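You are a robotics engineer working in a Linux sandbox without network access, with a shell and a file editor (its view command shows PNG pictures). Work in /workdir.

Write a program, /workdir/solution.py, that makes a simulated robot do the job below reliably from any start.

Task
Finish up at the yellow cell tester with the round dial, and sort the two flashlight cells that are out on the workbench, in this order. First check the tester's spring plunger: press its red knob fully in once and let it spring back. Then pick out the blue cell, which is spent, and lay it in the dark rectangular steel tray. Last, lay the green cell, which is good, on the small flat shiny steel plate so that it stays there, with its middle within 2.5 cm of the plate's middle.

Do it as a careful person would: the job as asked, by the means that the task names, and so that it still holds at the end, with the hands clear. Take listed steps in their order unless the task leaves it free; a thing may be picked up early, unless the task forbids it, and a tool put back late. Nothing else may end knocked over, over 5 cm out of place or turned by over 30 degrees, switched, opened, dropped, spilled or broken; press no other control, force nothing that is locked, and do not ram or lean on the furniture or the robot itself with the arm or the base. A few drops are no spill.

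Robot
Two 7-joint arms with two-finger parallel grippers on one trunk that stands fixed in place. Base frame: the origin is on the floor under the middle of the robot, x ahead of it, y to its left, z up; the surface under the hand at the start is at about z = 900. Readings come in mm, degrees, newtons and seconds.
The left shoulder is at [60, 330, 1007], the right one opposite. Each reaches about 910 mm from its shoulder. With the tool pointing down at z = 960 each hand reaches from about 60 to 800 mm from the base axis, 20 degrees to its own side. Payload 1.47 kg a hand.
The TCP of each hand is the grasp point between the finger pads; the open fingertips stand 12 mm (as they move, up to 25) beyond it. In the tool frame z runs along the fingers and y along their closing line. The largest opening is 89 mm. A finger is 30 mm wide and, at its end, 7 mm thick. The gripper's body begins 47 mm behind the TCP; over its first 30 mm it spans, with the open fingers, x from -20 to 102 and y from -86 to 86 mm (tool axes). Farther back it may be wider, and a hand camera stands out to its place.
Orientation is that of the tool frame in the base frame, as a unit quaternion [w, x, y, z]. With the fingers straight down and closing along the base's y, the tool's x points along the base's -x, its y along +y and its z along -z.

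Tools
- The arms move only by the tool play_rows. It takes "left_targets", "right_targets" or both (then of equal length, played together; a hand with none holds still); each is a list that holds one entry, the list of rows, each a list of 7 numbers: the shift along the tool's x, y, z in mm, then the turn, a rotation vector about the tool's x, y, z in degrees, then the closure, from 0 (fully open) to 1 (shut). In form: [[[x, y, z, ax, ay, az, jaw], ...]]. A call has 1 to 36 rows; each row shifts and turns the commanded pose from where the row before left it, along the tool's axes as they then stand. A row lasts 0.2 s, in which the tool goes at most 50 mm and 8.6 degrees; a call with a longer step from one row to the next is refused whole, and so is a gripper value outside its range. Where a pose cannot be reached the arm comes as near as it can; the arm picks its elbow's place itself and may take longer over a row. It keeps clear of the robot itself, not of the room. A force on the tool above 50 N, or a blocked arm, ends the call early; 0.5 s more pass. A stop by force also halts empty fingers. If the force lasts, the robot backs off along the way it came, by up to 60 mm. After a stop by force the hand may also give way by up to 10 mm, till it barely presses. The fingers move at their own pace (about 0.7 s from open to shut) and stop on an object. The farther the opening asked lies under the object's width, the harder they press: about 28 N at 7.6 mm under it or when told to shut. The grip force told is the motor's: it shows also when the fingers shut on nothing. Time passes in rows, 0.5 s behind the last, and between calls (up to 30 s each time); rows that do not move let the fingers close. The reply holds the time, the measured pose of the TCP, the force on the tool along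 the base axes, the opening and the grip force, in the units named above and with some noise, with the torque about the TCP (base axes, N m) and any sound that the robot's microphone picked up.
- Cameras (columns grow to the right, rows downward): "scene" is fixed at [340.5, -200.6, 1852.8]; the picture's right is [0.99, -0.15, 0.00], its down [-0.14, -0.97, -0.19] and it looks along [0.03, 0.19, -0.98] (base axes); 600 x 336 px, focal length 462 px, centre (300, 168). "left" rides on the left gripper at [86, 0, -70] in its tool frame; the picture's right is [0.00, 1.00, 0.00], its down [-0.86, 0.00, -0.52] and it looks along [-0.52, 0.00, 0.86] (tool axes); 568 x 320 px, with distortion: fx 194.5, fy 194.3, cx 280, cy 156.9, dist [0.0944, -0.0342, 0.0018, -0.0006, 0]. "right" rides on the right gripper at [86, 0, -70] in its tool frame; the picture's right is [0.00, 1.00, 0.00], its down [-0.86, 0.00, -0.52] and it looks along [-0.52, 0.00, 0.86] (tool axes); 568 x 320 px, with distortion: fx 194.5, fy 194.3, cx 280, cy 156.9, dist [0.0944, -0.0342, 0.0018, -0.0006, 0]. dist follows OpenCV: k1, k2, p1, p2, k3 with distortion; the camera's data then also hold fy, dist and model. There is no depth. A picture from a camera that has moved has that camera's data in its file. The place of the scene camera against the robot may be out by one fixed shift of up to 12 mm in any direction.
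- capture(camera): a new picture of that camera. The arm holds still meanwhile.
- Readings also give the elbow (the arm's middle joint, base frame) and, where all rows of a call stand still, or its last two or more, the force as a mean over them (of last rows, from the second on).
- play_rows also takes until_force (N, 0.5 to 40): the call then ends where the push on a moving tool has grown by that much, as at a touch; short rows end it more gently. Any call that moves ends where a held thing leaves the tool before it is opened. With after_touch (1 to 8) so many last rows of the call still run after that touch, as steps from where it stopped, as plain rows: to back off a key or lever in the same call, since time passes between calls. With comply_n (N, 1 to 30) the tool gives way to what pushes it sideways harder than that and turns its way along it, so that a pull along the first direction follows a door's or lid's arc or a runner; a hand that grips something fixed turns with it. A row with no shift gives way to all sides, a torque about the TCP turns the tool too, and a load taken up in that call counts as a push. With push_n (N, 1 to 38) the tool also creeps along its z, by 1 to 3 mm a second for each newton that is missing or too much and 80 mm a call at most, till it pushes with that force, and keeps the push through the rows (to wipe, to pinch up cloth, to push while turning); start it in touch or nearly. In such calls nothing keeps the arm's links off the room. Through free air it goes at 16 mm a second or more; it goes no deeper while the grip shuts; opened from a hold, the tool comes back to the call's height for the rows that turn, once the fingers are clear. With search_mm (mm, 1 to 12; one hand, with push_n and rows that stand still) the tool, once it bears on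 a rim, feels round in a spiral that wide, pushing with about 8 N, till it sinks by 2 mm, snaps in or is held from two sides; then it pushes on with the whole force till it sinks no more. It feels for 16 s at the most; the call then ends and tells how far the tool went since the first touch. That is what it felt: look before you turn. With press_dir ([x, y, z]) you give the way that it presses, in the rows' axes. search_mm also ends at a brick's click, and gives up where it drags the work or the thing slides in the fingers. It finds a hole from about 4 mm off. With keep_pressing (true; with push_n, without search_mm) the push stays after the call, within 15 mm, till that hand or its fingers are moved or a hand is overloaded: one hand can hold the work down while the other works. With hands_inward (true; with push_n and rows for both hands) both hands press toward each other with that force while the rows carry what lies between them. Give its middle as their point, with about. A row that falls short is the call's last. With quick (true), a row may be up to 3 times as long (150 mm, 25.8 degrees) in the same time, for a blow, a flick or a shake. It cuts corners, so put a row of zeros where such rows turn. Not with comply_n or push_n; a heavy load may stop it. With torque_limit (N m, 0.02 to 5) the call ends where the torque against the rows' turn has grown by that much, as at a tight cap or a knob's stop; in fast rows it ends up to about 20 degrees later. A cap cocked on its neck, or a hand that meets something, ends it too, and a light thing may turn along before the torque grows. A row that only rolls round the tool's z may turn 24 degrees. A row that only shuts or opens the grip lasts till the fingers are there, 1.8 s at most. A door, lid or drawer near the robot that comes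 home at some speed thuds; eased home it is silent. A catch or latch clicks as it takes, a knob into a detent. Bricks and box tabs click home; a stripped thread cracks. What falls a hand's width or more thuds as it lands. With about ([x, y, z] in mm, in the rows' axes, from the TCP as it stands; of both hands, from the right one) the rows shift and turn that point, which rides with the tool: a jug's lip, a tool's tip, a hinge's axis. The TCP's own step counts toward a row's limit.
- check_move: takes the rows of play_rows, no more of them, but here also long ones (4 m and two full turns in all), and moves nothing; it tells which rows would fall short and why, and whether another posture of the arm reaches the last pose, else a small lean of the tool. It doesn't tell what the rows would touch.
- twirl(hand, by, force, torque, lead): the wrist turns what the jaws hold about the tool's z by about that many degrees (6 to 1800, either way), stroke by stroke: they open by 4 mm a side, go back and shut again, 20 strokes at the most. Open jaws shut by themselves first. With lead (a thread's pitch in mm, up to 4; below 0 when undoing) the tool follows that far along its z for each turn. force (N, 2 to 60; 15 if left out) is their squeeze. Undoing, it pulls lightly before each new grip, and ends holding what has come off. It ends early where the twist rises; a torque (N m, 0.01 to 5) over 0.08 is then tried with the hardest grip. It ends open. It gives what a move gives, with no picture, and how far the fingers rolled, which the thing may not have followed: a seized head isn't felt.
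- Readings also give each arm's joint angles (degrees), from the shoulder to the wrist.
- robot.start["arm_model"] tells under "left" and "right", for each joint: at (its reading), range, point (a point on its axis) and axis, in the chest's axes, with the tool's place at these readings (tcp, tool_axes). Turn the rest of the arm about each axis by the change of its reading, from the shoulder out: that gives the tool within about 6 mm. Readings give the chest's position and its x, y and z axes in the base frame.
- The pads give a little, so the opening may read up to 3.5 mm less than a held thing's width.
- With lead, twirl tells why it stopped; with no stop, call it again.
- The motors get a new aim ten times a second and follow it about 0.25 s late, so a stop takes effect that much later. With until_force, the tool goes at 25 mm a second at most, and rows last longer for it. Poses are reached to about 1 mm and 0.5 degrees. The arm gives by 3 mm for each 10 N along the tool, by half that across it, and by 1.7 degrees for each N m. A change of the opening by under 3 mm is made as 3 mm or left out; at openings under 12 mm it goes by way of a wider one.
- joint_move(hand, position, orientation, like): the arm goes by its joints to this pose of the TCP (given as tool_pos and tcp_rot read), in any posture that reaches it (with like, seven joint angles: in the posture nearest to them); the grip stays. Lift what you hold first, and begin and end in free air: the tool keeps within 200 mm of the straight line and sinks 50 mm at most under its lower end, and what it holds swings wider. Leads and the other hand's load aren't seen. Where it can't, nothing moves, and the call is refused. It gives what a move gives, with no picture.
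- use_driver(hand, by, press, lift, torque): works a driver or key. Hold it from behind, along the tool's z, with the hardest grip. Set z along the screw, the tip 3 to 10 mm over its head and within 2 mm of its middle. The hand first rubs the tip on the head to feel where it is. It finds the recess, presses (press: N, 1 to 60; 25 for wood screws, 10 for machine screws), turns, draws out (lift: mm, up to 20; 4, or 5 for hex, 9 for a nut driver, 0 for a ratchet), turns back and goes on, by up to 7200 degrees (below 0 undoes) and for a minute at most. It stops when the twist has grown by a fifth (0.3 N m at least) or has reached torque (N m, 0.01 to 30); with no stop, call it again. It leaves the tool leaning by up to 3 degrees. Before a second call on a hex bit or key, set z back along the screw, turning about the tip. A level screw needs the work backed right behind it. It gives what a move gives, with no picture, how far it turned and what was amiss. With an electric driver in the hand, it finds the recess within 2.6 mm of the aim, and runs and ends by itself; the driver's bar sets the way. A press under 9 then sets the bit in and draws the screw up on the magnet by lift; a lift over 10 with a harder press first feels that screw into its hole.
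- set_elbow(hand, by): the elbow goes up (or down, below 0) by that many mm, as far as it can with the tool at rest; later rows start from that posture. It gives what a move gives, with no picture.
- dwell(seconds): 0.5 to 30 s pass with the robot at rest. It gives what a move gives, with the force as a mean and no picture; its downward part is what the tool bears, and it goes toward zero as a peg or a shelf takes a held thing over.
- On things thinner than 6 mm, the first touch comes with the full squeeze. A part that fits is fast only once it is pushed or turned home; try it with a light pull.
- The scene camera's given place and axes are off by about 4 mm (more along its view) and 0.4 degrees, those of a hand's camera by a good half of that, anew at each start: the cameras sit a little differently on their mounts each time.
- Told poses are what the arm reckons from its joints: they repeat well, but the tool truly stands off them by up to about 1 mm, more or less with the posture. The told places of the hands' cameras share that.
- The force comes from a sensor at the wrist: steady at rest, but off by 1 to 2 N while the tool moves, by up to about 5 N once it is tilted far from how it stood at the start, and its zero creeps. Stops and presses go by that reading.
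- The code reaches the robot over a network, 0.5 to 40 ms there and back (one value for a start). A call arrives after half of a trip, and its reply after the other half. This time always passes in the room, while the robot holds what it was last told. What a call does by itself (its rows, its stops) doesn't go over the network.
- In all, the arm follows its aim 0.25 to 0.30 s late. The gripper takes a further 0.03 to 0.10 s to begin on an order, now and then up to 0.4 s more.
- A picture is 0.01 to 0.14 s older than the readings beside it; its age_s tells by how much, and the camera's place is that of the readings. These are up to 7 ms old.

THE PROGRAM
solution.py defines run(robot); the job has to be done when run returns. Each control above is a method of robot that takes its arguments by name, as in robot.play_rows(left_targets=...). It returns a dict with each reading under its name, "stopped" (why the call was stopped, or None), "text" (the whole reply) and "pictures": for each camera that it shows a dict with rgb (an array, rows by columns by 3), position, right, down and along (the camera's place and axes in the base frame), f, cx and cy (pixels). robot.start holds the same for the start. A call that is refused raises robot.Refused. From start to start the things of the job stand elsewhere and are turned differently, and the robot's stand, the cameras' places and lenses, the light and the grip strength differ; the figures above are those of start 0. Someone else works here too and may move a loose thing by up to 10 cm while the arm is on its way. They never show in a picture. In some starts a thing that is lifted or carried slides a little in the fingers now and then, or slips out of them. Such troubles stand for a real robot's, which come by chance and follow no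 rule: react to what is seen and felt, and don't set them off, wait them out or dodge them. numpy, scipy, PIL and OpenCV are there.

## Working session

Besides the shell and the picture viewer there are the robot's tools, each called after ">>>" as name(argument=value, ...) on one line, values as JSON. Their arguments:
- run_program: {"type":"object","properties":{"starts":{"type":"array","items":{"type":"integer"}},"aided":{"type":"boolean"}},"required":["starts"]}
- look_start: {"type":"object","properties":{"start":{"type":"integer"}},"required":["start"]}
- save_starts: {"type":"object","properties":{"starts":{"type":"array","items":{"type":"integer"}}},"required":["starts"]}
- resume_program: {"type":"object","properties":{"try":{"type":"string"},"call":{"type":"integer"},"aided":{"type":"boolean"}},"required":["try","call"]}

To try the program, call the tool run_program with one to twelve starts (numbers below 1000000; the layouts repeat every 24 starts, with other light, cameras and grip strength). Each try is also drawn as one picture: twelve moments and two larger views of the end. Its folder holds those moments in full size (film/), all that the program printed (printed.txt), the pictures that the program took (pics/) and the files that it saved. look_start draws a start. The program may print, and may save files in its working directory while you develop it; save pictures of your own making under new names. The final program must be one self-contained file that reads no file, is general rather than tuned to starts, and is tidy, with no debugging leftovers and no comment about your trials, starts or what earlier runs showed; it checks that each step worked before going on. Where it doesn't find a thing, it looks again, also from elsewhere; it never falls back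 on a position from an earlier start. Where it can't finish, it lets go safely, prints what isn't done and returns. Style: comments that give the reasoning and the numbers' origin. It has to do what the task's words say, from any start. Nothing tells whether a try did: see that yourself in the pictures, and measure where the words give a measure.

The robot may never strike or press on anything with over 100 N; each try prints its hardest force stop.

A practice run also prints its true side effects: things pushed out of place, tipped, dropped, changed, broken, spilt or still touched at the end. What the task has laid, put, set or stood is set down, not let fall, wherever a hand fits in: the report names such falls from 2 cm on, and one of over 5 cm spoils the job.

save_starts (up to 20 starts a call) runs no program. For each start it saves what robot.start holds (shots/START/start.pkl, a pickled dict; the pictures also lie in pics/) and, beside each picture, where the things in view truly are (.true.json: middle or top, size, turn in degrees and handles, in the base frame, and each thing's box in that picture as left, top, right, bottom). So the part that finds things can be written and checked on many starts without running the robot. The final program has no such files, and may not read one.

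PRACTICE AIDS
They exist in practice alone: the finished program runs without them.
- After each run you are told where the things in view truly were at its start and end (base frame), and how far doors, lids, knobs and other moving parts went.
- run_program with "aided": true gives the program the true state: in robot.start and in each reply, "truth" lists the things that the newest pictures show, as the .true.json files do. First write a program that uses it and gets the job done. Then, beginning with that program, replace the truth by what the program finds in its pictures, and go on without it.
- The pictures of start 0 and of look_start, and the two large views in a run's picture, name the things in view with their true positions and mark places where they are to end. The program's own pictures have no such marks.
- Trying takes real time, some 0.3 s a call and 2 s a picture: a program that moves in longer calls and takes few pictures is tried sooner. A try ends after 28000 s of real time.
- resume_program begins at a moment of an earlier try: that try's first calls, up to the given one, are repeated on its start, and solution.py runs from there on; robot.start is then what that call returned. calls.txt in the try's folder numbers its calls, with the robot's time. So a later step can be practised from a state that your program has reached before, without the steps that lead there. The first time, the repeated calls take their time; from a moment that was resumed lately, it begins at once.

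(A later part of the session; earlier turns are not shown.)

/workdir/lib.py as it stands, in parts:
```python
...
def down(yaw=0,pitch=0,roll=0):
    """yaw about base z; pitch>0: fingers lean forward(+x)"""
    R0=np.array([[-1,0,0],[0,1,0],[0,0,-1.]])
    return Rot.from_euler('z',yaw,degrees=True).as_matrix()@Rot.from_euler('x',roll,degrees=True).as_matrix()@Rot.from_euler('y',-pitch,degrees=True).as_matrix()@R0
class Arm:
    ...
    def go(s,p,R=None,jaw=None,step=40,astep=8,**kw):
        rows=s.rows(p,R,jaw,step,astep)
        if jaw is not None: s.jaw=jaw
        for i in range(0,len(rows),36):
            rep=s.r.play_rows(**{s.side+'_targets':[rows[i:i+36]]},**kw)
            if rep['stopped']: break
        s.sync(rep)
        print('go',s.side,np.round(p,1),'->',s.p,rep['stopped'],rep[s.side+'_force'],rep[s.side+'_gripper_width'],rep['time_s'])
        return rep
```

View /workdir/v/a.png

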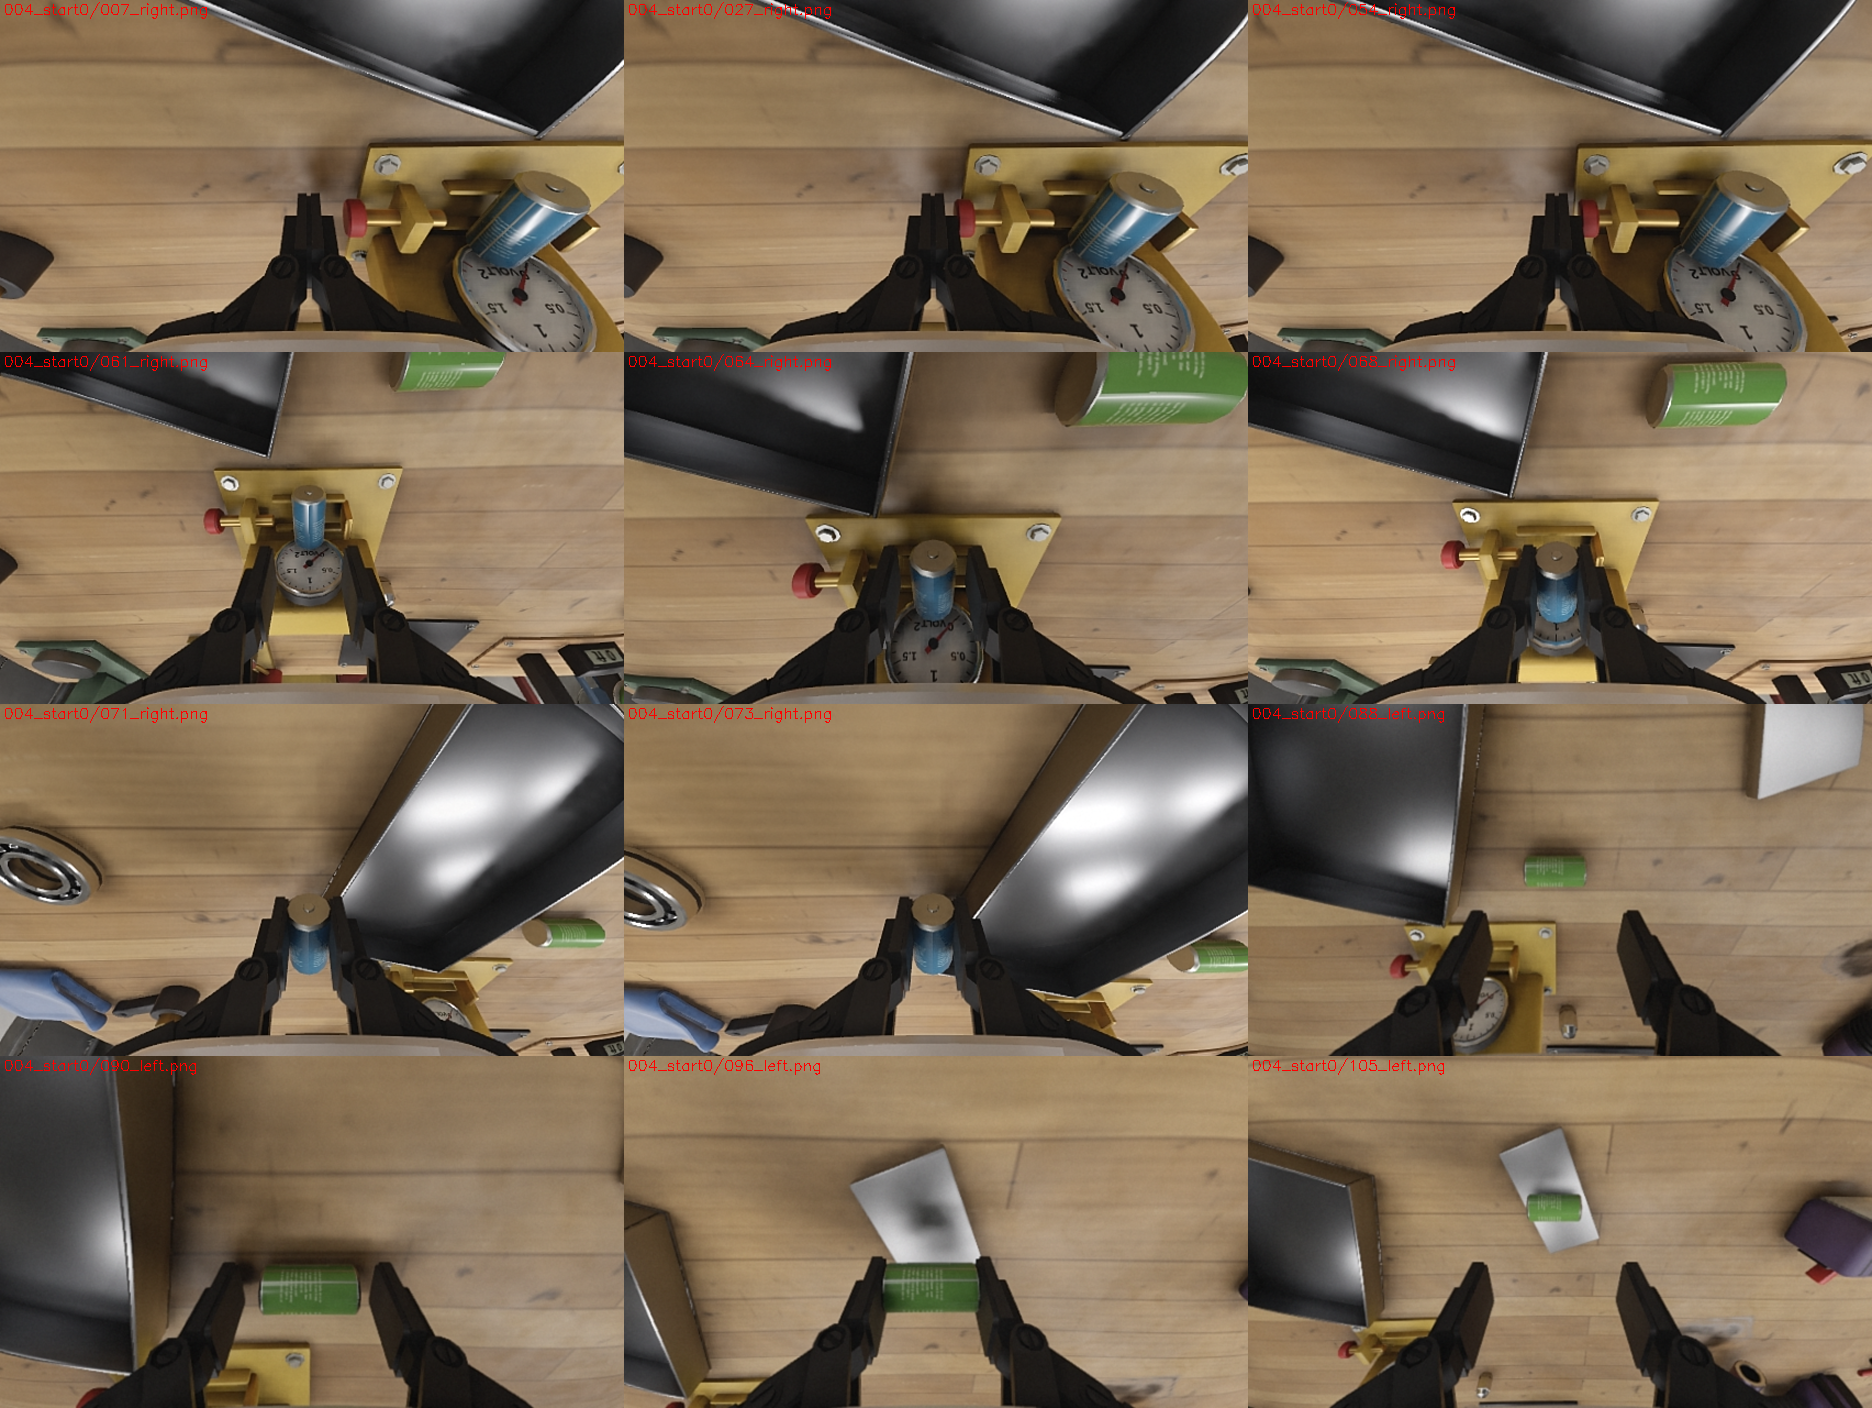

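```bash
cd /workdir; sed -i "s/^        print('go'/        if not getattr(s,'quiet',0): print('go'/" lib.py; cat > body.py <<'E'
def truth(rep): return {t['name']:t for t in rep['truth']}
def run(robot):
    T=truth(robot.start)
    A=Arm(robot,'right'); L=Arm(robot,'left'); A.quiet=1
    L.go([330,330,1180],down(0))
    k=np.array(T['cell tester plunger']['handles'][0])
    R=down(0,0); z=R[:,2]
    A.go(k+[0,-25,80],R,jaw=1)
    for h in (-12,-8,-4,-1,2,5,8):
        tip=k+[0,-25,h]
        A.go(tip-24.4*z,R,step=10)
        rep=A.go(tip-24.4*z+[0,20,0],R,step=3)
        print('tip h',h,'half thickness',round(truth(rep)['cell tester plunger']['now']-(A.p[1]-k[1]),1),np.round(A.p+24.4*z-k,1),rep['right_force'])
        A.go(tip-24.4*z,R,step=5)
    A.go(k+[0,-25,80],R,jaw=1)
    b=np.array(T['loose blue cell']['centre'])
    for pitch in (0,15):
      R=down(0,pitch); z=R[:,2]
      for dx,dy,w in [(-10,0,40),(-10,3,40),(-10,-3,40),(-14,0,40),(-14,4,40),(-14,-4,40),(-18,0,44),(-18,6,44),(-18,-6,44)]:
        g=b+[dx,dy,0]-14*z
        A.go(g+[0,0,30],R,jaw=1-w/88.9)
        rep=A.go(g+[0,0,-5],R,step=2,until_force=2)
        print(pitch,dx,dy,w,'tip',np.round(A.p+24*z-b,1),bool(rep['stopped']),rep['right_force'],rep['right_moment'],truth(rep)['loose blue cell']['centre'])
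        A.go(A.p+[0,0,35],R)
    R=down(0,0); z=R[:,2]
    A.go(A.p+[-60,0,40],R,jaw=1)
    rep=robot.capture(camera='scene');T=truth(rep); t=T['steel parts dish']; print(t)
    d=np.array(t['centre']); a=np.radians(t['yaw']); u=np.array([np.cos(a),np.sin(a),0]); v=np.array([-u[1],u[0],0])
    A.go([d[0],d[1],990],R)
    rep=A.go([d[0],d[1],915],R,step=3,until_force=2); print('floor',A.p[2]-24.4)
    A.go([d[0],d[1],990],R)
    yaw=(t['yaw']-90+90)%180-90
    R=down(yaw)
    w=d-u*69
    A.go([w[0],w[1],990],R,jaw=0.6)
    rep=A.go([w[0],w[1],940],R,step=3,until_force=2); print(A.p,rep['stopped'])
    rep=A.go(A.p,R,jaw=1); print(rep['right_gripper_width'],rep['right_gripper_force'],rep['right_force'],truth(rep)['steel parts dish'])
    robot.capture(camera='right')
    rep=A.go(A.p+[-10,-25,0],R,step=3,until_force=15); print(rep['stopped'],rep['right_force'],rep['right_moment'],truth(rep)['steel parts dish'])
    rep=A.go(A.p,R,jaw=0.6); print(rep['right_force'],truth(rep)['steel parts dish'])
    rep=A.go(A.p+[0,0,60],R); print(rep['right_force'],truth(rep)['steel parts dish'])
    rep=A.go([400,-250,1000],R,jaw=1)
    rep=A.go([450,-330,1000],R,jaw=1)
    rep=A.go([500,-330,915],R,step=3,until_force=2); print('bench',A.p[2]-24.4)
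    A.go(A.p+[0,0,100])
E
cat lib.py body.py > solution.py
```

```text
(no output)
```

>>> run_program(starts=[0], aided=true)

```text
start 0: the program ran to its end; ended at 158 s after 94 calls; force stops 0; side effects: none; picture: runs/005_start0/film.png
truly, at the start (base frame, mm): cell tester plunger middle [580.0, -127.0, 920.0], slid to -0.0 (shut 0.0, open 12.0); loose blue cell middle [572.0, -60.0, 928.0], turned -180.0 degrees; steel parts dish middle [413.0, -216.0, 915.0], turned 69.0 degrees; loose green cell middle [475.0, 14.0, 912.0], turned 90.0 degrees; steel plate middle [354.0, 155.0, 906.0], turned 21.0 degrees; dry wheel bearing middle [400.0, -400.0, 909.0], turned 90.0 degrees; thirteen millimetre wrench middle [280.0, -400.0, 902.0], turned 90.0 degrees; work light switch middle [421.0, 429.0, 933.0], turned to -24.0 degrees (shut -24.0, open 24.0); hub lug nut middle [700.0, 31.0, 917.0], turned 90.0 degrees; idler arm bushing middle [640.0, -400.0, 928.0], slid to 0.0 (shut 0.0, open 12.0); work light middle [380.0, 500.0, 933.0], turned -180.0 degrees
truly, at the end (base frame, mm): cell tester plunger middle [580.0, -127.0, 920.0], slid to -0.0 (shut 0.0, open 12.0); loose blue cell middle [572.0, -60.0, 928.0], turned -180.0 degrees; steel parts dish middle [404.0, -242.0, 915.0], turned 69.0 degrees; loose green cell middle [475.0, 14.0, 912.0], turned 90.0 degrees; steel plate middle [354.0, 155.0, 906.0], turned 21.0 degrees; dry wheel bearing middle [400.0, -400.0, 909.0], turned 90.0 degrees; idler arm bushing middle [640.0, -400.0, 928.0], slid to 0.0 (shut 0.0, open 12.0); idler arm middle [655.0, -439.0, 915.0], turned -70.0 degrees; thirteen millimetre wrench middle [280.0, -400.0, 902.0], turned 90.0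 degrees; work light switch middle [421.0, 429.0, 933.0], turned to -24.0 degrees (shut -24.0, open 24.0); work light middle [380.0, 500.0, 933.0], turned -180.0 degrees; blue shop rag middle [615.0, -568.0, 912.0], its own corners [[668.0, -631.0, 903.0], [673.0, -621.0, 909.0], [689.0, -611.0, 910.0], [668.0, -630.0, 919.0]], 29% lying open; door remote middle [320.0, -590.0, 910.0], turned 105.0 degrees; door remote door button middle [309.0, -593.0, 926.0], slid to -0.0 (shut 0.0, open 5.0); flat light pack middle [380.0, 626.0, 933.0], turned -180.0 degrees; bearing packer ram middle [900.0, -200.0, 1056.0], slid to -0.0 (shut 0.0, open 42.0)
truly, parts that move: cell tester plunger slides from 0 (shut) to 12 (open) mm: -0 at the start, -0 to 7.1 on the way, -0 at the end; work light switch turns from -24 (shut) to 24 (open) degrees: -24 at the start, -24 to -24 on the way, -24 at the end; idler arm bushing slides from 0 (shut) to 12 (open) mm: 0 at the start, 0 to 0 on the way, 0 at the end; bearing packer ram slides from 0 (shut) to 42 (open) mm: -0 at the start, -0 to -0 on the way, -0 at the end; door remote door button slides from 0 (shut) to 5 (open) mm: -0 at the start, -0 to -0 on the way, -0 at the end
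-60.0, 928.0]
0 -10 -3 40 tip [-9.9 -2.4 -3.7] True [-0.2, -0.2, 0.1] [0.04, 0.0, 0.0] [572.0, -60.0, 928.0]
0 -14 0 40 tip [-13.8   1.4 -11.7] True [-0.1, 0.0, 0.1] [0.0, -0.01, 0.0] [572.0, -60.0, 928.0]
0 -14 4 40 tip [-13.7   2.3   3.6] True [-0.4, -2.0, -0.9] [0.02, -0.02, -0.01] [572.0, -60.0, 928.0]
0 -14 -4 40 tip [-13.5  -4.6 -11.9] True [-0.2, -0.1, 0.7] [0.02, 0.0, 0.0] [572.0, -60.0, 928.0]
0 -18 0 44 tip [-18.4  -0.2   0.3] True [-0.4, -1.9, -0.9] [-0.02, 0.02, -0.02] [572.0, -60.0, 928.0]
0 -18 6 44 tip [-17.8   6.1   5.4] True [-0.3, -0.2, 0.1] [0.02, 0.0, 0.0] [572.0, -60.0, 928.0]
0 -18 -6 44 tip [-17.9  -5.7 -12.2] True [-0.1, -0.4, 0.4] [0.06, 0.0, -0.01] [572.0, -60.0, 928.0]
15 -10 0 40 tip [ -8.6   0.1 -11.3] True [-0.3, -0.4, 0.4] [0.01, 0.02, -0.02] [572.0, -60.0, 928.0]
15 -10 3 40 tip [-6.6  2.4  2.8] True [-0.2, -1.9, -1.1] [-0.04, 0.01, -0.01] [572.0, -60.0, 928.0]
15 -10 -3 40 tip [-7.6 -2.8 -6.3] True [0.0, -0.1, -0.1] [0.01, 0.01, 0.0] [572.0, -60.0, 928.0]
15 -14 0 40 tip [-12.1  -0.2 -12.4] True [0.3, 0.1, 0.3] [-0.01, 0.04, 0.01] [572.0, -60.0, 928.0]
15 -14 4 40 tip [-11.2   3.4   3.8] True [-0.6, -1.2, 0.3] [0.03, -0.05, 0.0] [572.0, -60.0, 928.0]
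15 -14 -4 40 tip [-12.8  -4.2 -12.3] True [0.0, -0.1, 0.5] [0.01, 0.02, 0.0] [572.0, -60.0, 928.0]
15 -18 0 44 tip [-15.4  -0.3 -13.8] True [0.1, 0.2, 0.2] [-0.01, 0.01, -0.01] [572.0, -60.0, 928.0]
15 -18 6 44 tip [-14.9   6.1   2.9] True [-0.2, -0.2, 0.6] [-0.02, -0.01, -0.02] [572.0, -60.0, 928.0]
15 -18 -6 44 tip [-15.   -6.1 -13.5] True [-0.4, -0.1, 0.6] [-0.02, -0.01, 0.0] [572.0, -60.0, 928.0]
{'name': 'steel parts dish', 'centre': [413.0, -216.0, 915.0], 'size': [140.0, 200.0, 30.0], 'yaw': 69.0, 'tilt': 0, 'foot_top_z': [900.0, 930.0]}
floor 903.0
[ 388.5 -280.7  940.3] None
2.8 25.7 [-0.2, -0.1, -0.2] {'name': 'steel parts dish', 'centre': [413.0, -217.0, 915.0], 'size': [140.0, 200.0, 30.0], 'yaw': 69.0, 'tilt': 0, 'foot_top_z': [900.0, 930.0]}
None [0.9, 0.5, -0.1] [-0.12, -0.19, -0.03] {'name': 'steel parts dish', 'centre': [404.0, -242.0, 915.0], 'size': [140.0, 200.0, 30.0], 'yaw': 69.0, 'tilt': 0, 'foot_top_z': [900.0, 930.0]}
[0.2, 0.2, -0.4] {'name': 'steel parts dish', 'centre': [404.0, -242.0, 915.0], 'size': [140.0, 200.0, 30.0], 'yaw': 69.0, 'tilt': 0, 'foot_top_z': [900.0, 930.0]}
[0.3, -0.2, -0.5] {'name': 'steel parts dish', 'centre': [404.0, -242.0, 915.0], 'size': [140.0, 200.0, 30.0], 'yaw': 69.0, 'tilt': 0, 'foot_top_z': [900.0, 930.0]}
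bench 930.0
```

```bash
cd /workdir; cat $(ls -d runs/* | tail -1)/printed.txt | cut -c1-250
```

```text
go left [ 330  330 1180] -> [ 330.7  329.3 1180. ] None [0.2, 0.4, 0.3] 88.7 2.8
tip h -12 half thickness 12.9 [  0.2  -5.8 -12.1] [0.1, -3.0, 0.3]
tip h -8 half thickness 13.2 [-0.4 -6.2 -7.8] [0.6, -3.1, 0.2]
tip h -4 half thickness 12.7 [ 0.4 -6.1 -3.7] [-1.7, -3.0, 0.3]
tip h -1 half thickness 13.1 [ 0.  -7.  -1.4] [0.3, -2.9, 0.1]
tip h 2 half thickness 13.0 [-0.2 -6.4  1.7] [0.3, -3.0, 0.1]
tip h 5 half thickness 6.3 [-0.9 -5.7  5. ] [-0.4, -1.0, 0.4]
tip h 8 half thickness 6.1 [ 0.1 -5.4  7.4] [-0.4, -1.3, 0.2]
0 -10 0 40 tip [-10.8   1.4  -4.7] True [0.0, -0.2, 0.1] [0.05, 0.0, 0.0] [572.0, -60.0, 928.0]
0 -10 3 40 tip [-9.7  2.4  5.4] True [0.0, -0.6, -0.1] [0.03, 0.01, -0.01] [572.0, -60.0, 928.0]
0 -10 -3 40 tip [-9.9 -2.4 -3.7] True [-0.2, -0.2, 0.1] [0.04, 0.0, 0.0] [572.0, -60.0, 928.0]
0 -14 0 40 tip [-13.8   1.4 -11.7] True [-0.1, 0.0, 0.1] [0.0, -0.01, 0.0] [572.0, -60.0, 928.0]
0 -14 4 40 tip [-13.7   2.3   3.6] True [-0.4, -2.0, -0.9] [0.02, -0.02, -0.01] [572.0, -60.0, 928.0]
0 -14 -4 40 tip [-13.5  -4.6 -11.9] True [-0.2, -0.1, 0.7] [0.02, 0.0, 0.0] [572.0, -60.0, 928.0]
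0 -18 0 44 tip [-18.4  -0.2   0.3] True [-0.4, -1.9, -0.9] [-0.02, 0.02, -0.02] [572.0, -60.0, 928.0]
0 -18 6 44 tip [-17.8   6.1   5.4] True [-0.3, -0.2, 0.1] [0.02, 0.0, 0.0] [572.0, -60.0, 928.0]
0 -18 -6 44 tip [-17.9  -5.7 -12.2] True [-0.1, -0.4, 0.4] [0.06, 0.0, -0.01] [572.0, -60.0, 928.0]
15 -10 0 40 tip [ -8.6   0.1 -11.3] True [-0.3, -0.4, 0.4] [0.01, 0.02, -0.02] [572.0, -60.0, 928.0]
15 -10 3 40 tip [-6.6  2.4  2.8] True [-0.2, -1.9, -1.1] [-0.04, 0.01, -0.01] [572.0, -60.0, 928.0]
15 -10 -3 40 tip [-7.6 -2.8 -6.3] True [0.0, -0.1, -0.1] [0.01, 0.01, 0.0] [572.0, -60.0, 928.0]
15 -14 0 40 tip [-12.1  -0.2 -12.4] True [0.3, 0.1, 0.3] [-0.01, 0.04, 0.01] [572.0, -60.0, 928.0]
15 -14 4 40 tip [-11.2   3.4   3.8] True [-0.6, -1.2, 0.3] [0.03, -0.05, 0.0] [572.0, -60.0, 928.0]
15 -14 -4 40 tip [-12.8  -4.2 -12.3] True [0.0, -0.1, 0.5] [0.01, 0.02, 0.0] [572.0, -60.0, 928.0]
15 -18 0 44 tip [-15.4  -0.3 -13.8] True [0.1, 0.2, 0.2] [-0.01, 0.01, -0.01] [572.0, -60.0, 928.0]
15 -18 6 44 tip [-14.9   6.1   2.9] True [-0.2, -0.2, 0.6] [-0.02, -0.01, -0.02] [572.0, -60.0, 928.0]
15 -18 -6 44 tip [-15.   -6.1 -13.5] True [-0.4, -0.1, 0.6] [-0.02, -0.01, 0.0] [572.0, -60.0, 928.0]
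{'name': 'steel parts dish', 'centre': [413.0, -216.0, 915.0], 'size': [140.0, 200.0, 30.0], 'yaw': 69.0, 'tilt': 0, 'foot_top_z': [900.0, 930.0]}
floor 903.0
[ 388.5 -280.7  940.3] None
2.8 25.7 [-0.2, -0.1, -0.2] {'name': 'steel parts dish', 'centre': [413.0, -217.0, 915.0], 'size': [140.0, 200.0, 30.0], 'yaw': 69.0, 'tilt': 0, 'foot_top_z': [900.0, 930.0]}
None [0.9, 0.5, -0.1] [-0.12, -0.19, -0.03] {'name': 'steel parts dish', 'centre': [404.0, -242.0, 915.0], 'size': [140.0, 200.0, 30.0], 'yaw': 69.0, 'tilt': 0, 'foot_top_z': [900.0, 930.0]}
[0.2, 0.2, -0.4] {'name': 'steel parts dish', 'centre': [404.0, -242.0, 915.0], 'size': [140.0, 200.0, 30.0], 'yaw': 69.0, 'tilt': 0, 'foot_top_z': [900.0, 930.0]}
[0.3, -0.2, -0.5] {'name': 'steel parts dish', 'centre': [404.0, -242.0, 915.0], 'size': [140.0, 200.0, 30.0], 'yaw': 69.0, 'tilt': 0, 'foot_top_z': [900.0, 930.0]}
bench 930.0
```

```bash
cd /workdir; cat > cstat.py <<'E'
import pickle,json,numpy as np,cv2
def proj(c,P):
    q=(np.array(P,float)-c['position'])@np.array([c['right'],c['down'],c['along']]).T
    K=np.array([[c['f'],0,c['cx']],[0,c.get('fy',c['f']),c['cy']],[0,0,1]])
    return cv2.projectPoints(q.reshape(-1,3),np.zeros(3),np.zeros(3),K,np.array(c.get('dist',[0]*5),float))[0][:,0]
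out={}
tips=[]
for s in range(40):
    st=pickle.load(open(f'shots/{s}/start.pkl','rb'))
    for cam in ['scene','left','right']:
        c=st['pictures'][cam]; im=cv2.GaussianBlur(c['rgb'].astype(np.float32),(0,0),0.7)+4
        a=np.log(im[...,0]/im[...,1]); b=np.log(im[...,2]/im[...,1]); L=im.mean(2)
        m=(a-b>0.3)&(a>0.05)&(a<0.4)&(b>-0.7)&(L>60)
        w=np.array([np.median(a[m]),np.median(b[m]),np.median(L[m])])
        out.setdefault(('wood',cam=='scene'),[]).append(w)
        out.setdefault(('woodspread',cam=='scene'),[]).append([a[m].std(),b[m].std(),L[m].std()])
        T={t['name']:t for t in json.load(open(f'shots/{s}/pics/000_{cam}.true.json'))['things']}
        P={}
        for n in T:
            if n in('loose blue cell','loose green cell','steel plate','steel parts dish'): P[n]=T[n]['centre']
        if 'cell tester plunger' in T:
            h=np.array(T['cell tester plunger']['handles'][0]); P['knob']=h+[0,4,3]; P['housetop']=h+[55,85,62]; P['base']=h+[-30,130,-14]
        for n,p in P.items():
            u,v=proj(c,p)[0].round().astype(int)
            if 0<=u<im.shape[1] and 0<=v<im.shape[0] and (cam=='scene' or v<185 or 215<u<345 and v<290): out.setdefault((n,cam=='scene'),[]).append([a[v,u]-w[0],b[v,u]-w[1],L[v,u]/w[2]])
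        if cam!='scene':
            d=c['rgb'].max(2)<70
            Rt=np.array([[-1,0,0],[0,1,0],[0,0,-1]])
            tp=np.array(st[cam+'_tool_pos'])
            e=proj(c,[tp+[-15,-44.4,-12],tp+[-15,44.4,-12]])
            tips.append((s,cam,c['f'],c['cx'],c['cy'],(c['position']-tp).round(1),c['dist']))
np.set_printoptions(precision=2,suppress=True,linewidth=200)
for k,v in sorted(out.items()):
    v=np.array(v); print(k,len(v),'a',np.percentile(v[:,0],[0,10,50,90,100]),'b',np.percentile(v[:,1],[0,10,50,90,100]),'L',np.percentile(v[:,2],[0,10,50,90,100]))
for t in tips[:8]: print(t)
import cv2
ims=[cv2.resize(pickle.load(open(f'shots/{s}/start.pkl','rb'))['pictures'][c]['rgb'][:,:,::-1],None,fx=.66,fy=.66,interpolation=cv2.INTER_AREA) for s,c in zip(range(4,36,2),['left','right']*8)]
cv2.imwrite('v/a.png',np.vstack([np.hstack(ims[i:i+4]) for i in range(0,16,4)]))
E
python3 cstat.py
```

```text
('base', False) 46 a [-0.16 -0.04 -0.02 -0.01 -0.01] b [-0.36 -0.34 -0.31 -0.15 -0.13] L [0.94 1.   1.05 1.1  1.17]
('base', True) 40 a [-0.36 -0.04 -0.02 -0.01  0.03] b [-0.38 -0.35 -0.28 -0.17 -0.06] L [0.71 0.9  1.04 1.1  1.13]
('housetop', False) 22 a [-0.05 -0.05 -0.04 -0.03 -0.03] b [-0.31 -0.3  -0.28 -0.17 -0.12] L [1.12 1.14 1.19 1.24 1.26]
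('housetop', True) 40 a [-0.06 -0.05 -0.05 -0.04 -0.03] b [-0.32 -0.28 -0.26 -0.23 -0.19] L [1.09 1.2  1.22 1.25 1.26]
('knob', False) 40 a [0.12 0.46 0.57 0.64 0.79] b [-0.11  0.08  0.17  0.2   0.22] L [0.48 0.63 0.72 0.79 0.86]
('knob', True) 40 a [0.03 0.06 0.36 0.56 0.72] b [-0.43 -0.22  0.04  0.16  0.24] L [0.28 0.54 0.73 0.85 0.96]
('loose blue cell', False) 33 a [-0.69 -0.62 -0.47 -0.3  -0.27] b [0.35 0.35 0.41 0.45 0.46] L [0.79 0.83 0.95 1.18 1.3 ]
('loose blue cell', True) 40 a [-0.7  -0.63 -0.48 -0.3  -0.26] b [0.31 0.35 0.42 0.48 0.5 ] L [0.51 0.61 0.83 1.14 1.38]
('loose green cell', False) 66 a [-0.47 -0.43 -0.39 -0.33 -0.28] b [-0.34 -0.27 -0.19 -0.07  0.05] L [0.7  0.78 0.88 0.99 1.23]
('loose green cell', True) 40 a [-0.5  -0.48 -0.39 -0.2  -0.07] b [-0.39 -0.33 -0.19 -0.04  0.27] L [0.39 0.72 0.89 1.04 1.27]
('steel parts dish', False) 77 a [-0.2  -0.18 -0.16 -0.15 -0.13] b [0.23 0.25 0.28 0.3  0.33] L [0.39 0.45 0.77 1.41 1.8 ]
('steel parts dish', True) 40 a [-0.2  -0.19 -0.18 -0.17 -0.15] b [0.26 0.27 0.29 0.31 0.32] L [0.49 0.52 0.61 0.9  1.63]
('steel plate', False) 76 a [-0.2  -0.17 -0.16 -0.15 -0.14] b [0.24 0.26 0.28 0.29 0.3 ] L [0.97 1.31 1.52 1.63 1.7 ]
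('steel plate', True) 40 a [-0.19 -0.18 -0.17 -0.16 -0.05] b [0.17 0.27 0.29 0.3  0.31] L [0.35 1.07 1.29 1.61 1.8 ]
('wood', False) 80 a [0.08 0.12 0.16 0.18 0.21] b [-0.29 -0.28 -0.26 -0.24 -0.22] L [117.19 132.91 143.15 162.95 185.67]
('wood', True) 40 a [0.12 0.14 0.16 0.19 0.23] b [-0.31 -0.29 -0.26 -0.24 -0.23] L [102.63 122.39 134.18 143.64 163.81]
('woodspread', False) 80 a [0.02 0.02 0.02 0.03 0.03] b [0.05 0.05 0.06 0.08 0.1 ] L [13.22 16.29 19.6  22.98 27.2 ]
('woodspread', True) 40 a [0.02 0.02 0.02 0.03 0.03] b [0.05 0.05 0.06 0.07 0.08] L [12.19 14.86 16.28 18.65 20.85]
(0, 'left', 194.5, 280.0, 156.9, array([-85.3,   0.2,  70.9]), array([ 0.09, -0.03,  0.  , -0.  ,  0.  ]))
(0, 'right', 194.5, 280.0, 156.9, array([-86.2,  -0.6,  70.8]), array([ 0.09, -0.03,  0.  , -0.  ,  0.  ]))
(1, 'left', 194.5, 280.0, 156.9, array([-86.2,  -0.4,  70.9]), array([ 0.09, -0.03,  0.  , -0.  ,  0.  ]))
(1, 'right', 194.5, 280.0, 156.9, array([-85.2,   0.9,  71.1]), array([ 0.09, -0.03,  0.  , -0.  ,  0.  ]))
(2, 'left', 194.5, 280.0, 156.9, array([-85.3,   0.3,  70.7]), array([ 0.09, -0.03,  0.  , -0.  ,  0.  ]))
(2, 'right', 194.5, 280.0, 156.9, array([-85.5,  -0.7,  70.9]), array([ 0.09, -0.03,  0.  , -0.  ,  0.  ]))
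(3, 'left', 194.5, 280.0, 156.9, array([-86.1,  -0.2,  70.9]), array([ 0.09, -0.03,  0.  , -0.  ,  0.  ]))
(3, 'right', 194.5, 280.0, 156.9, array([-84.7,   0.7,  71.3]), array([ 0.09, -0.03,  0.  , -0.  ,  0.  ]))
```

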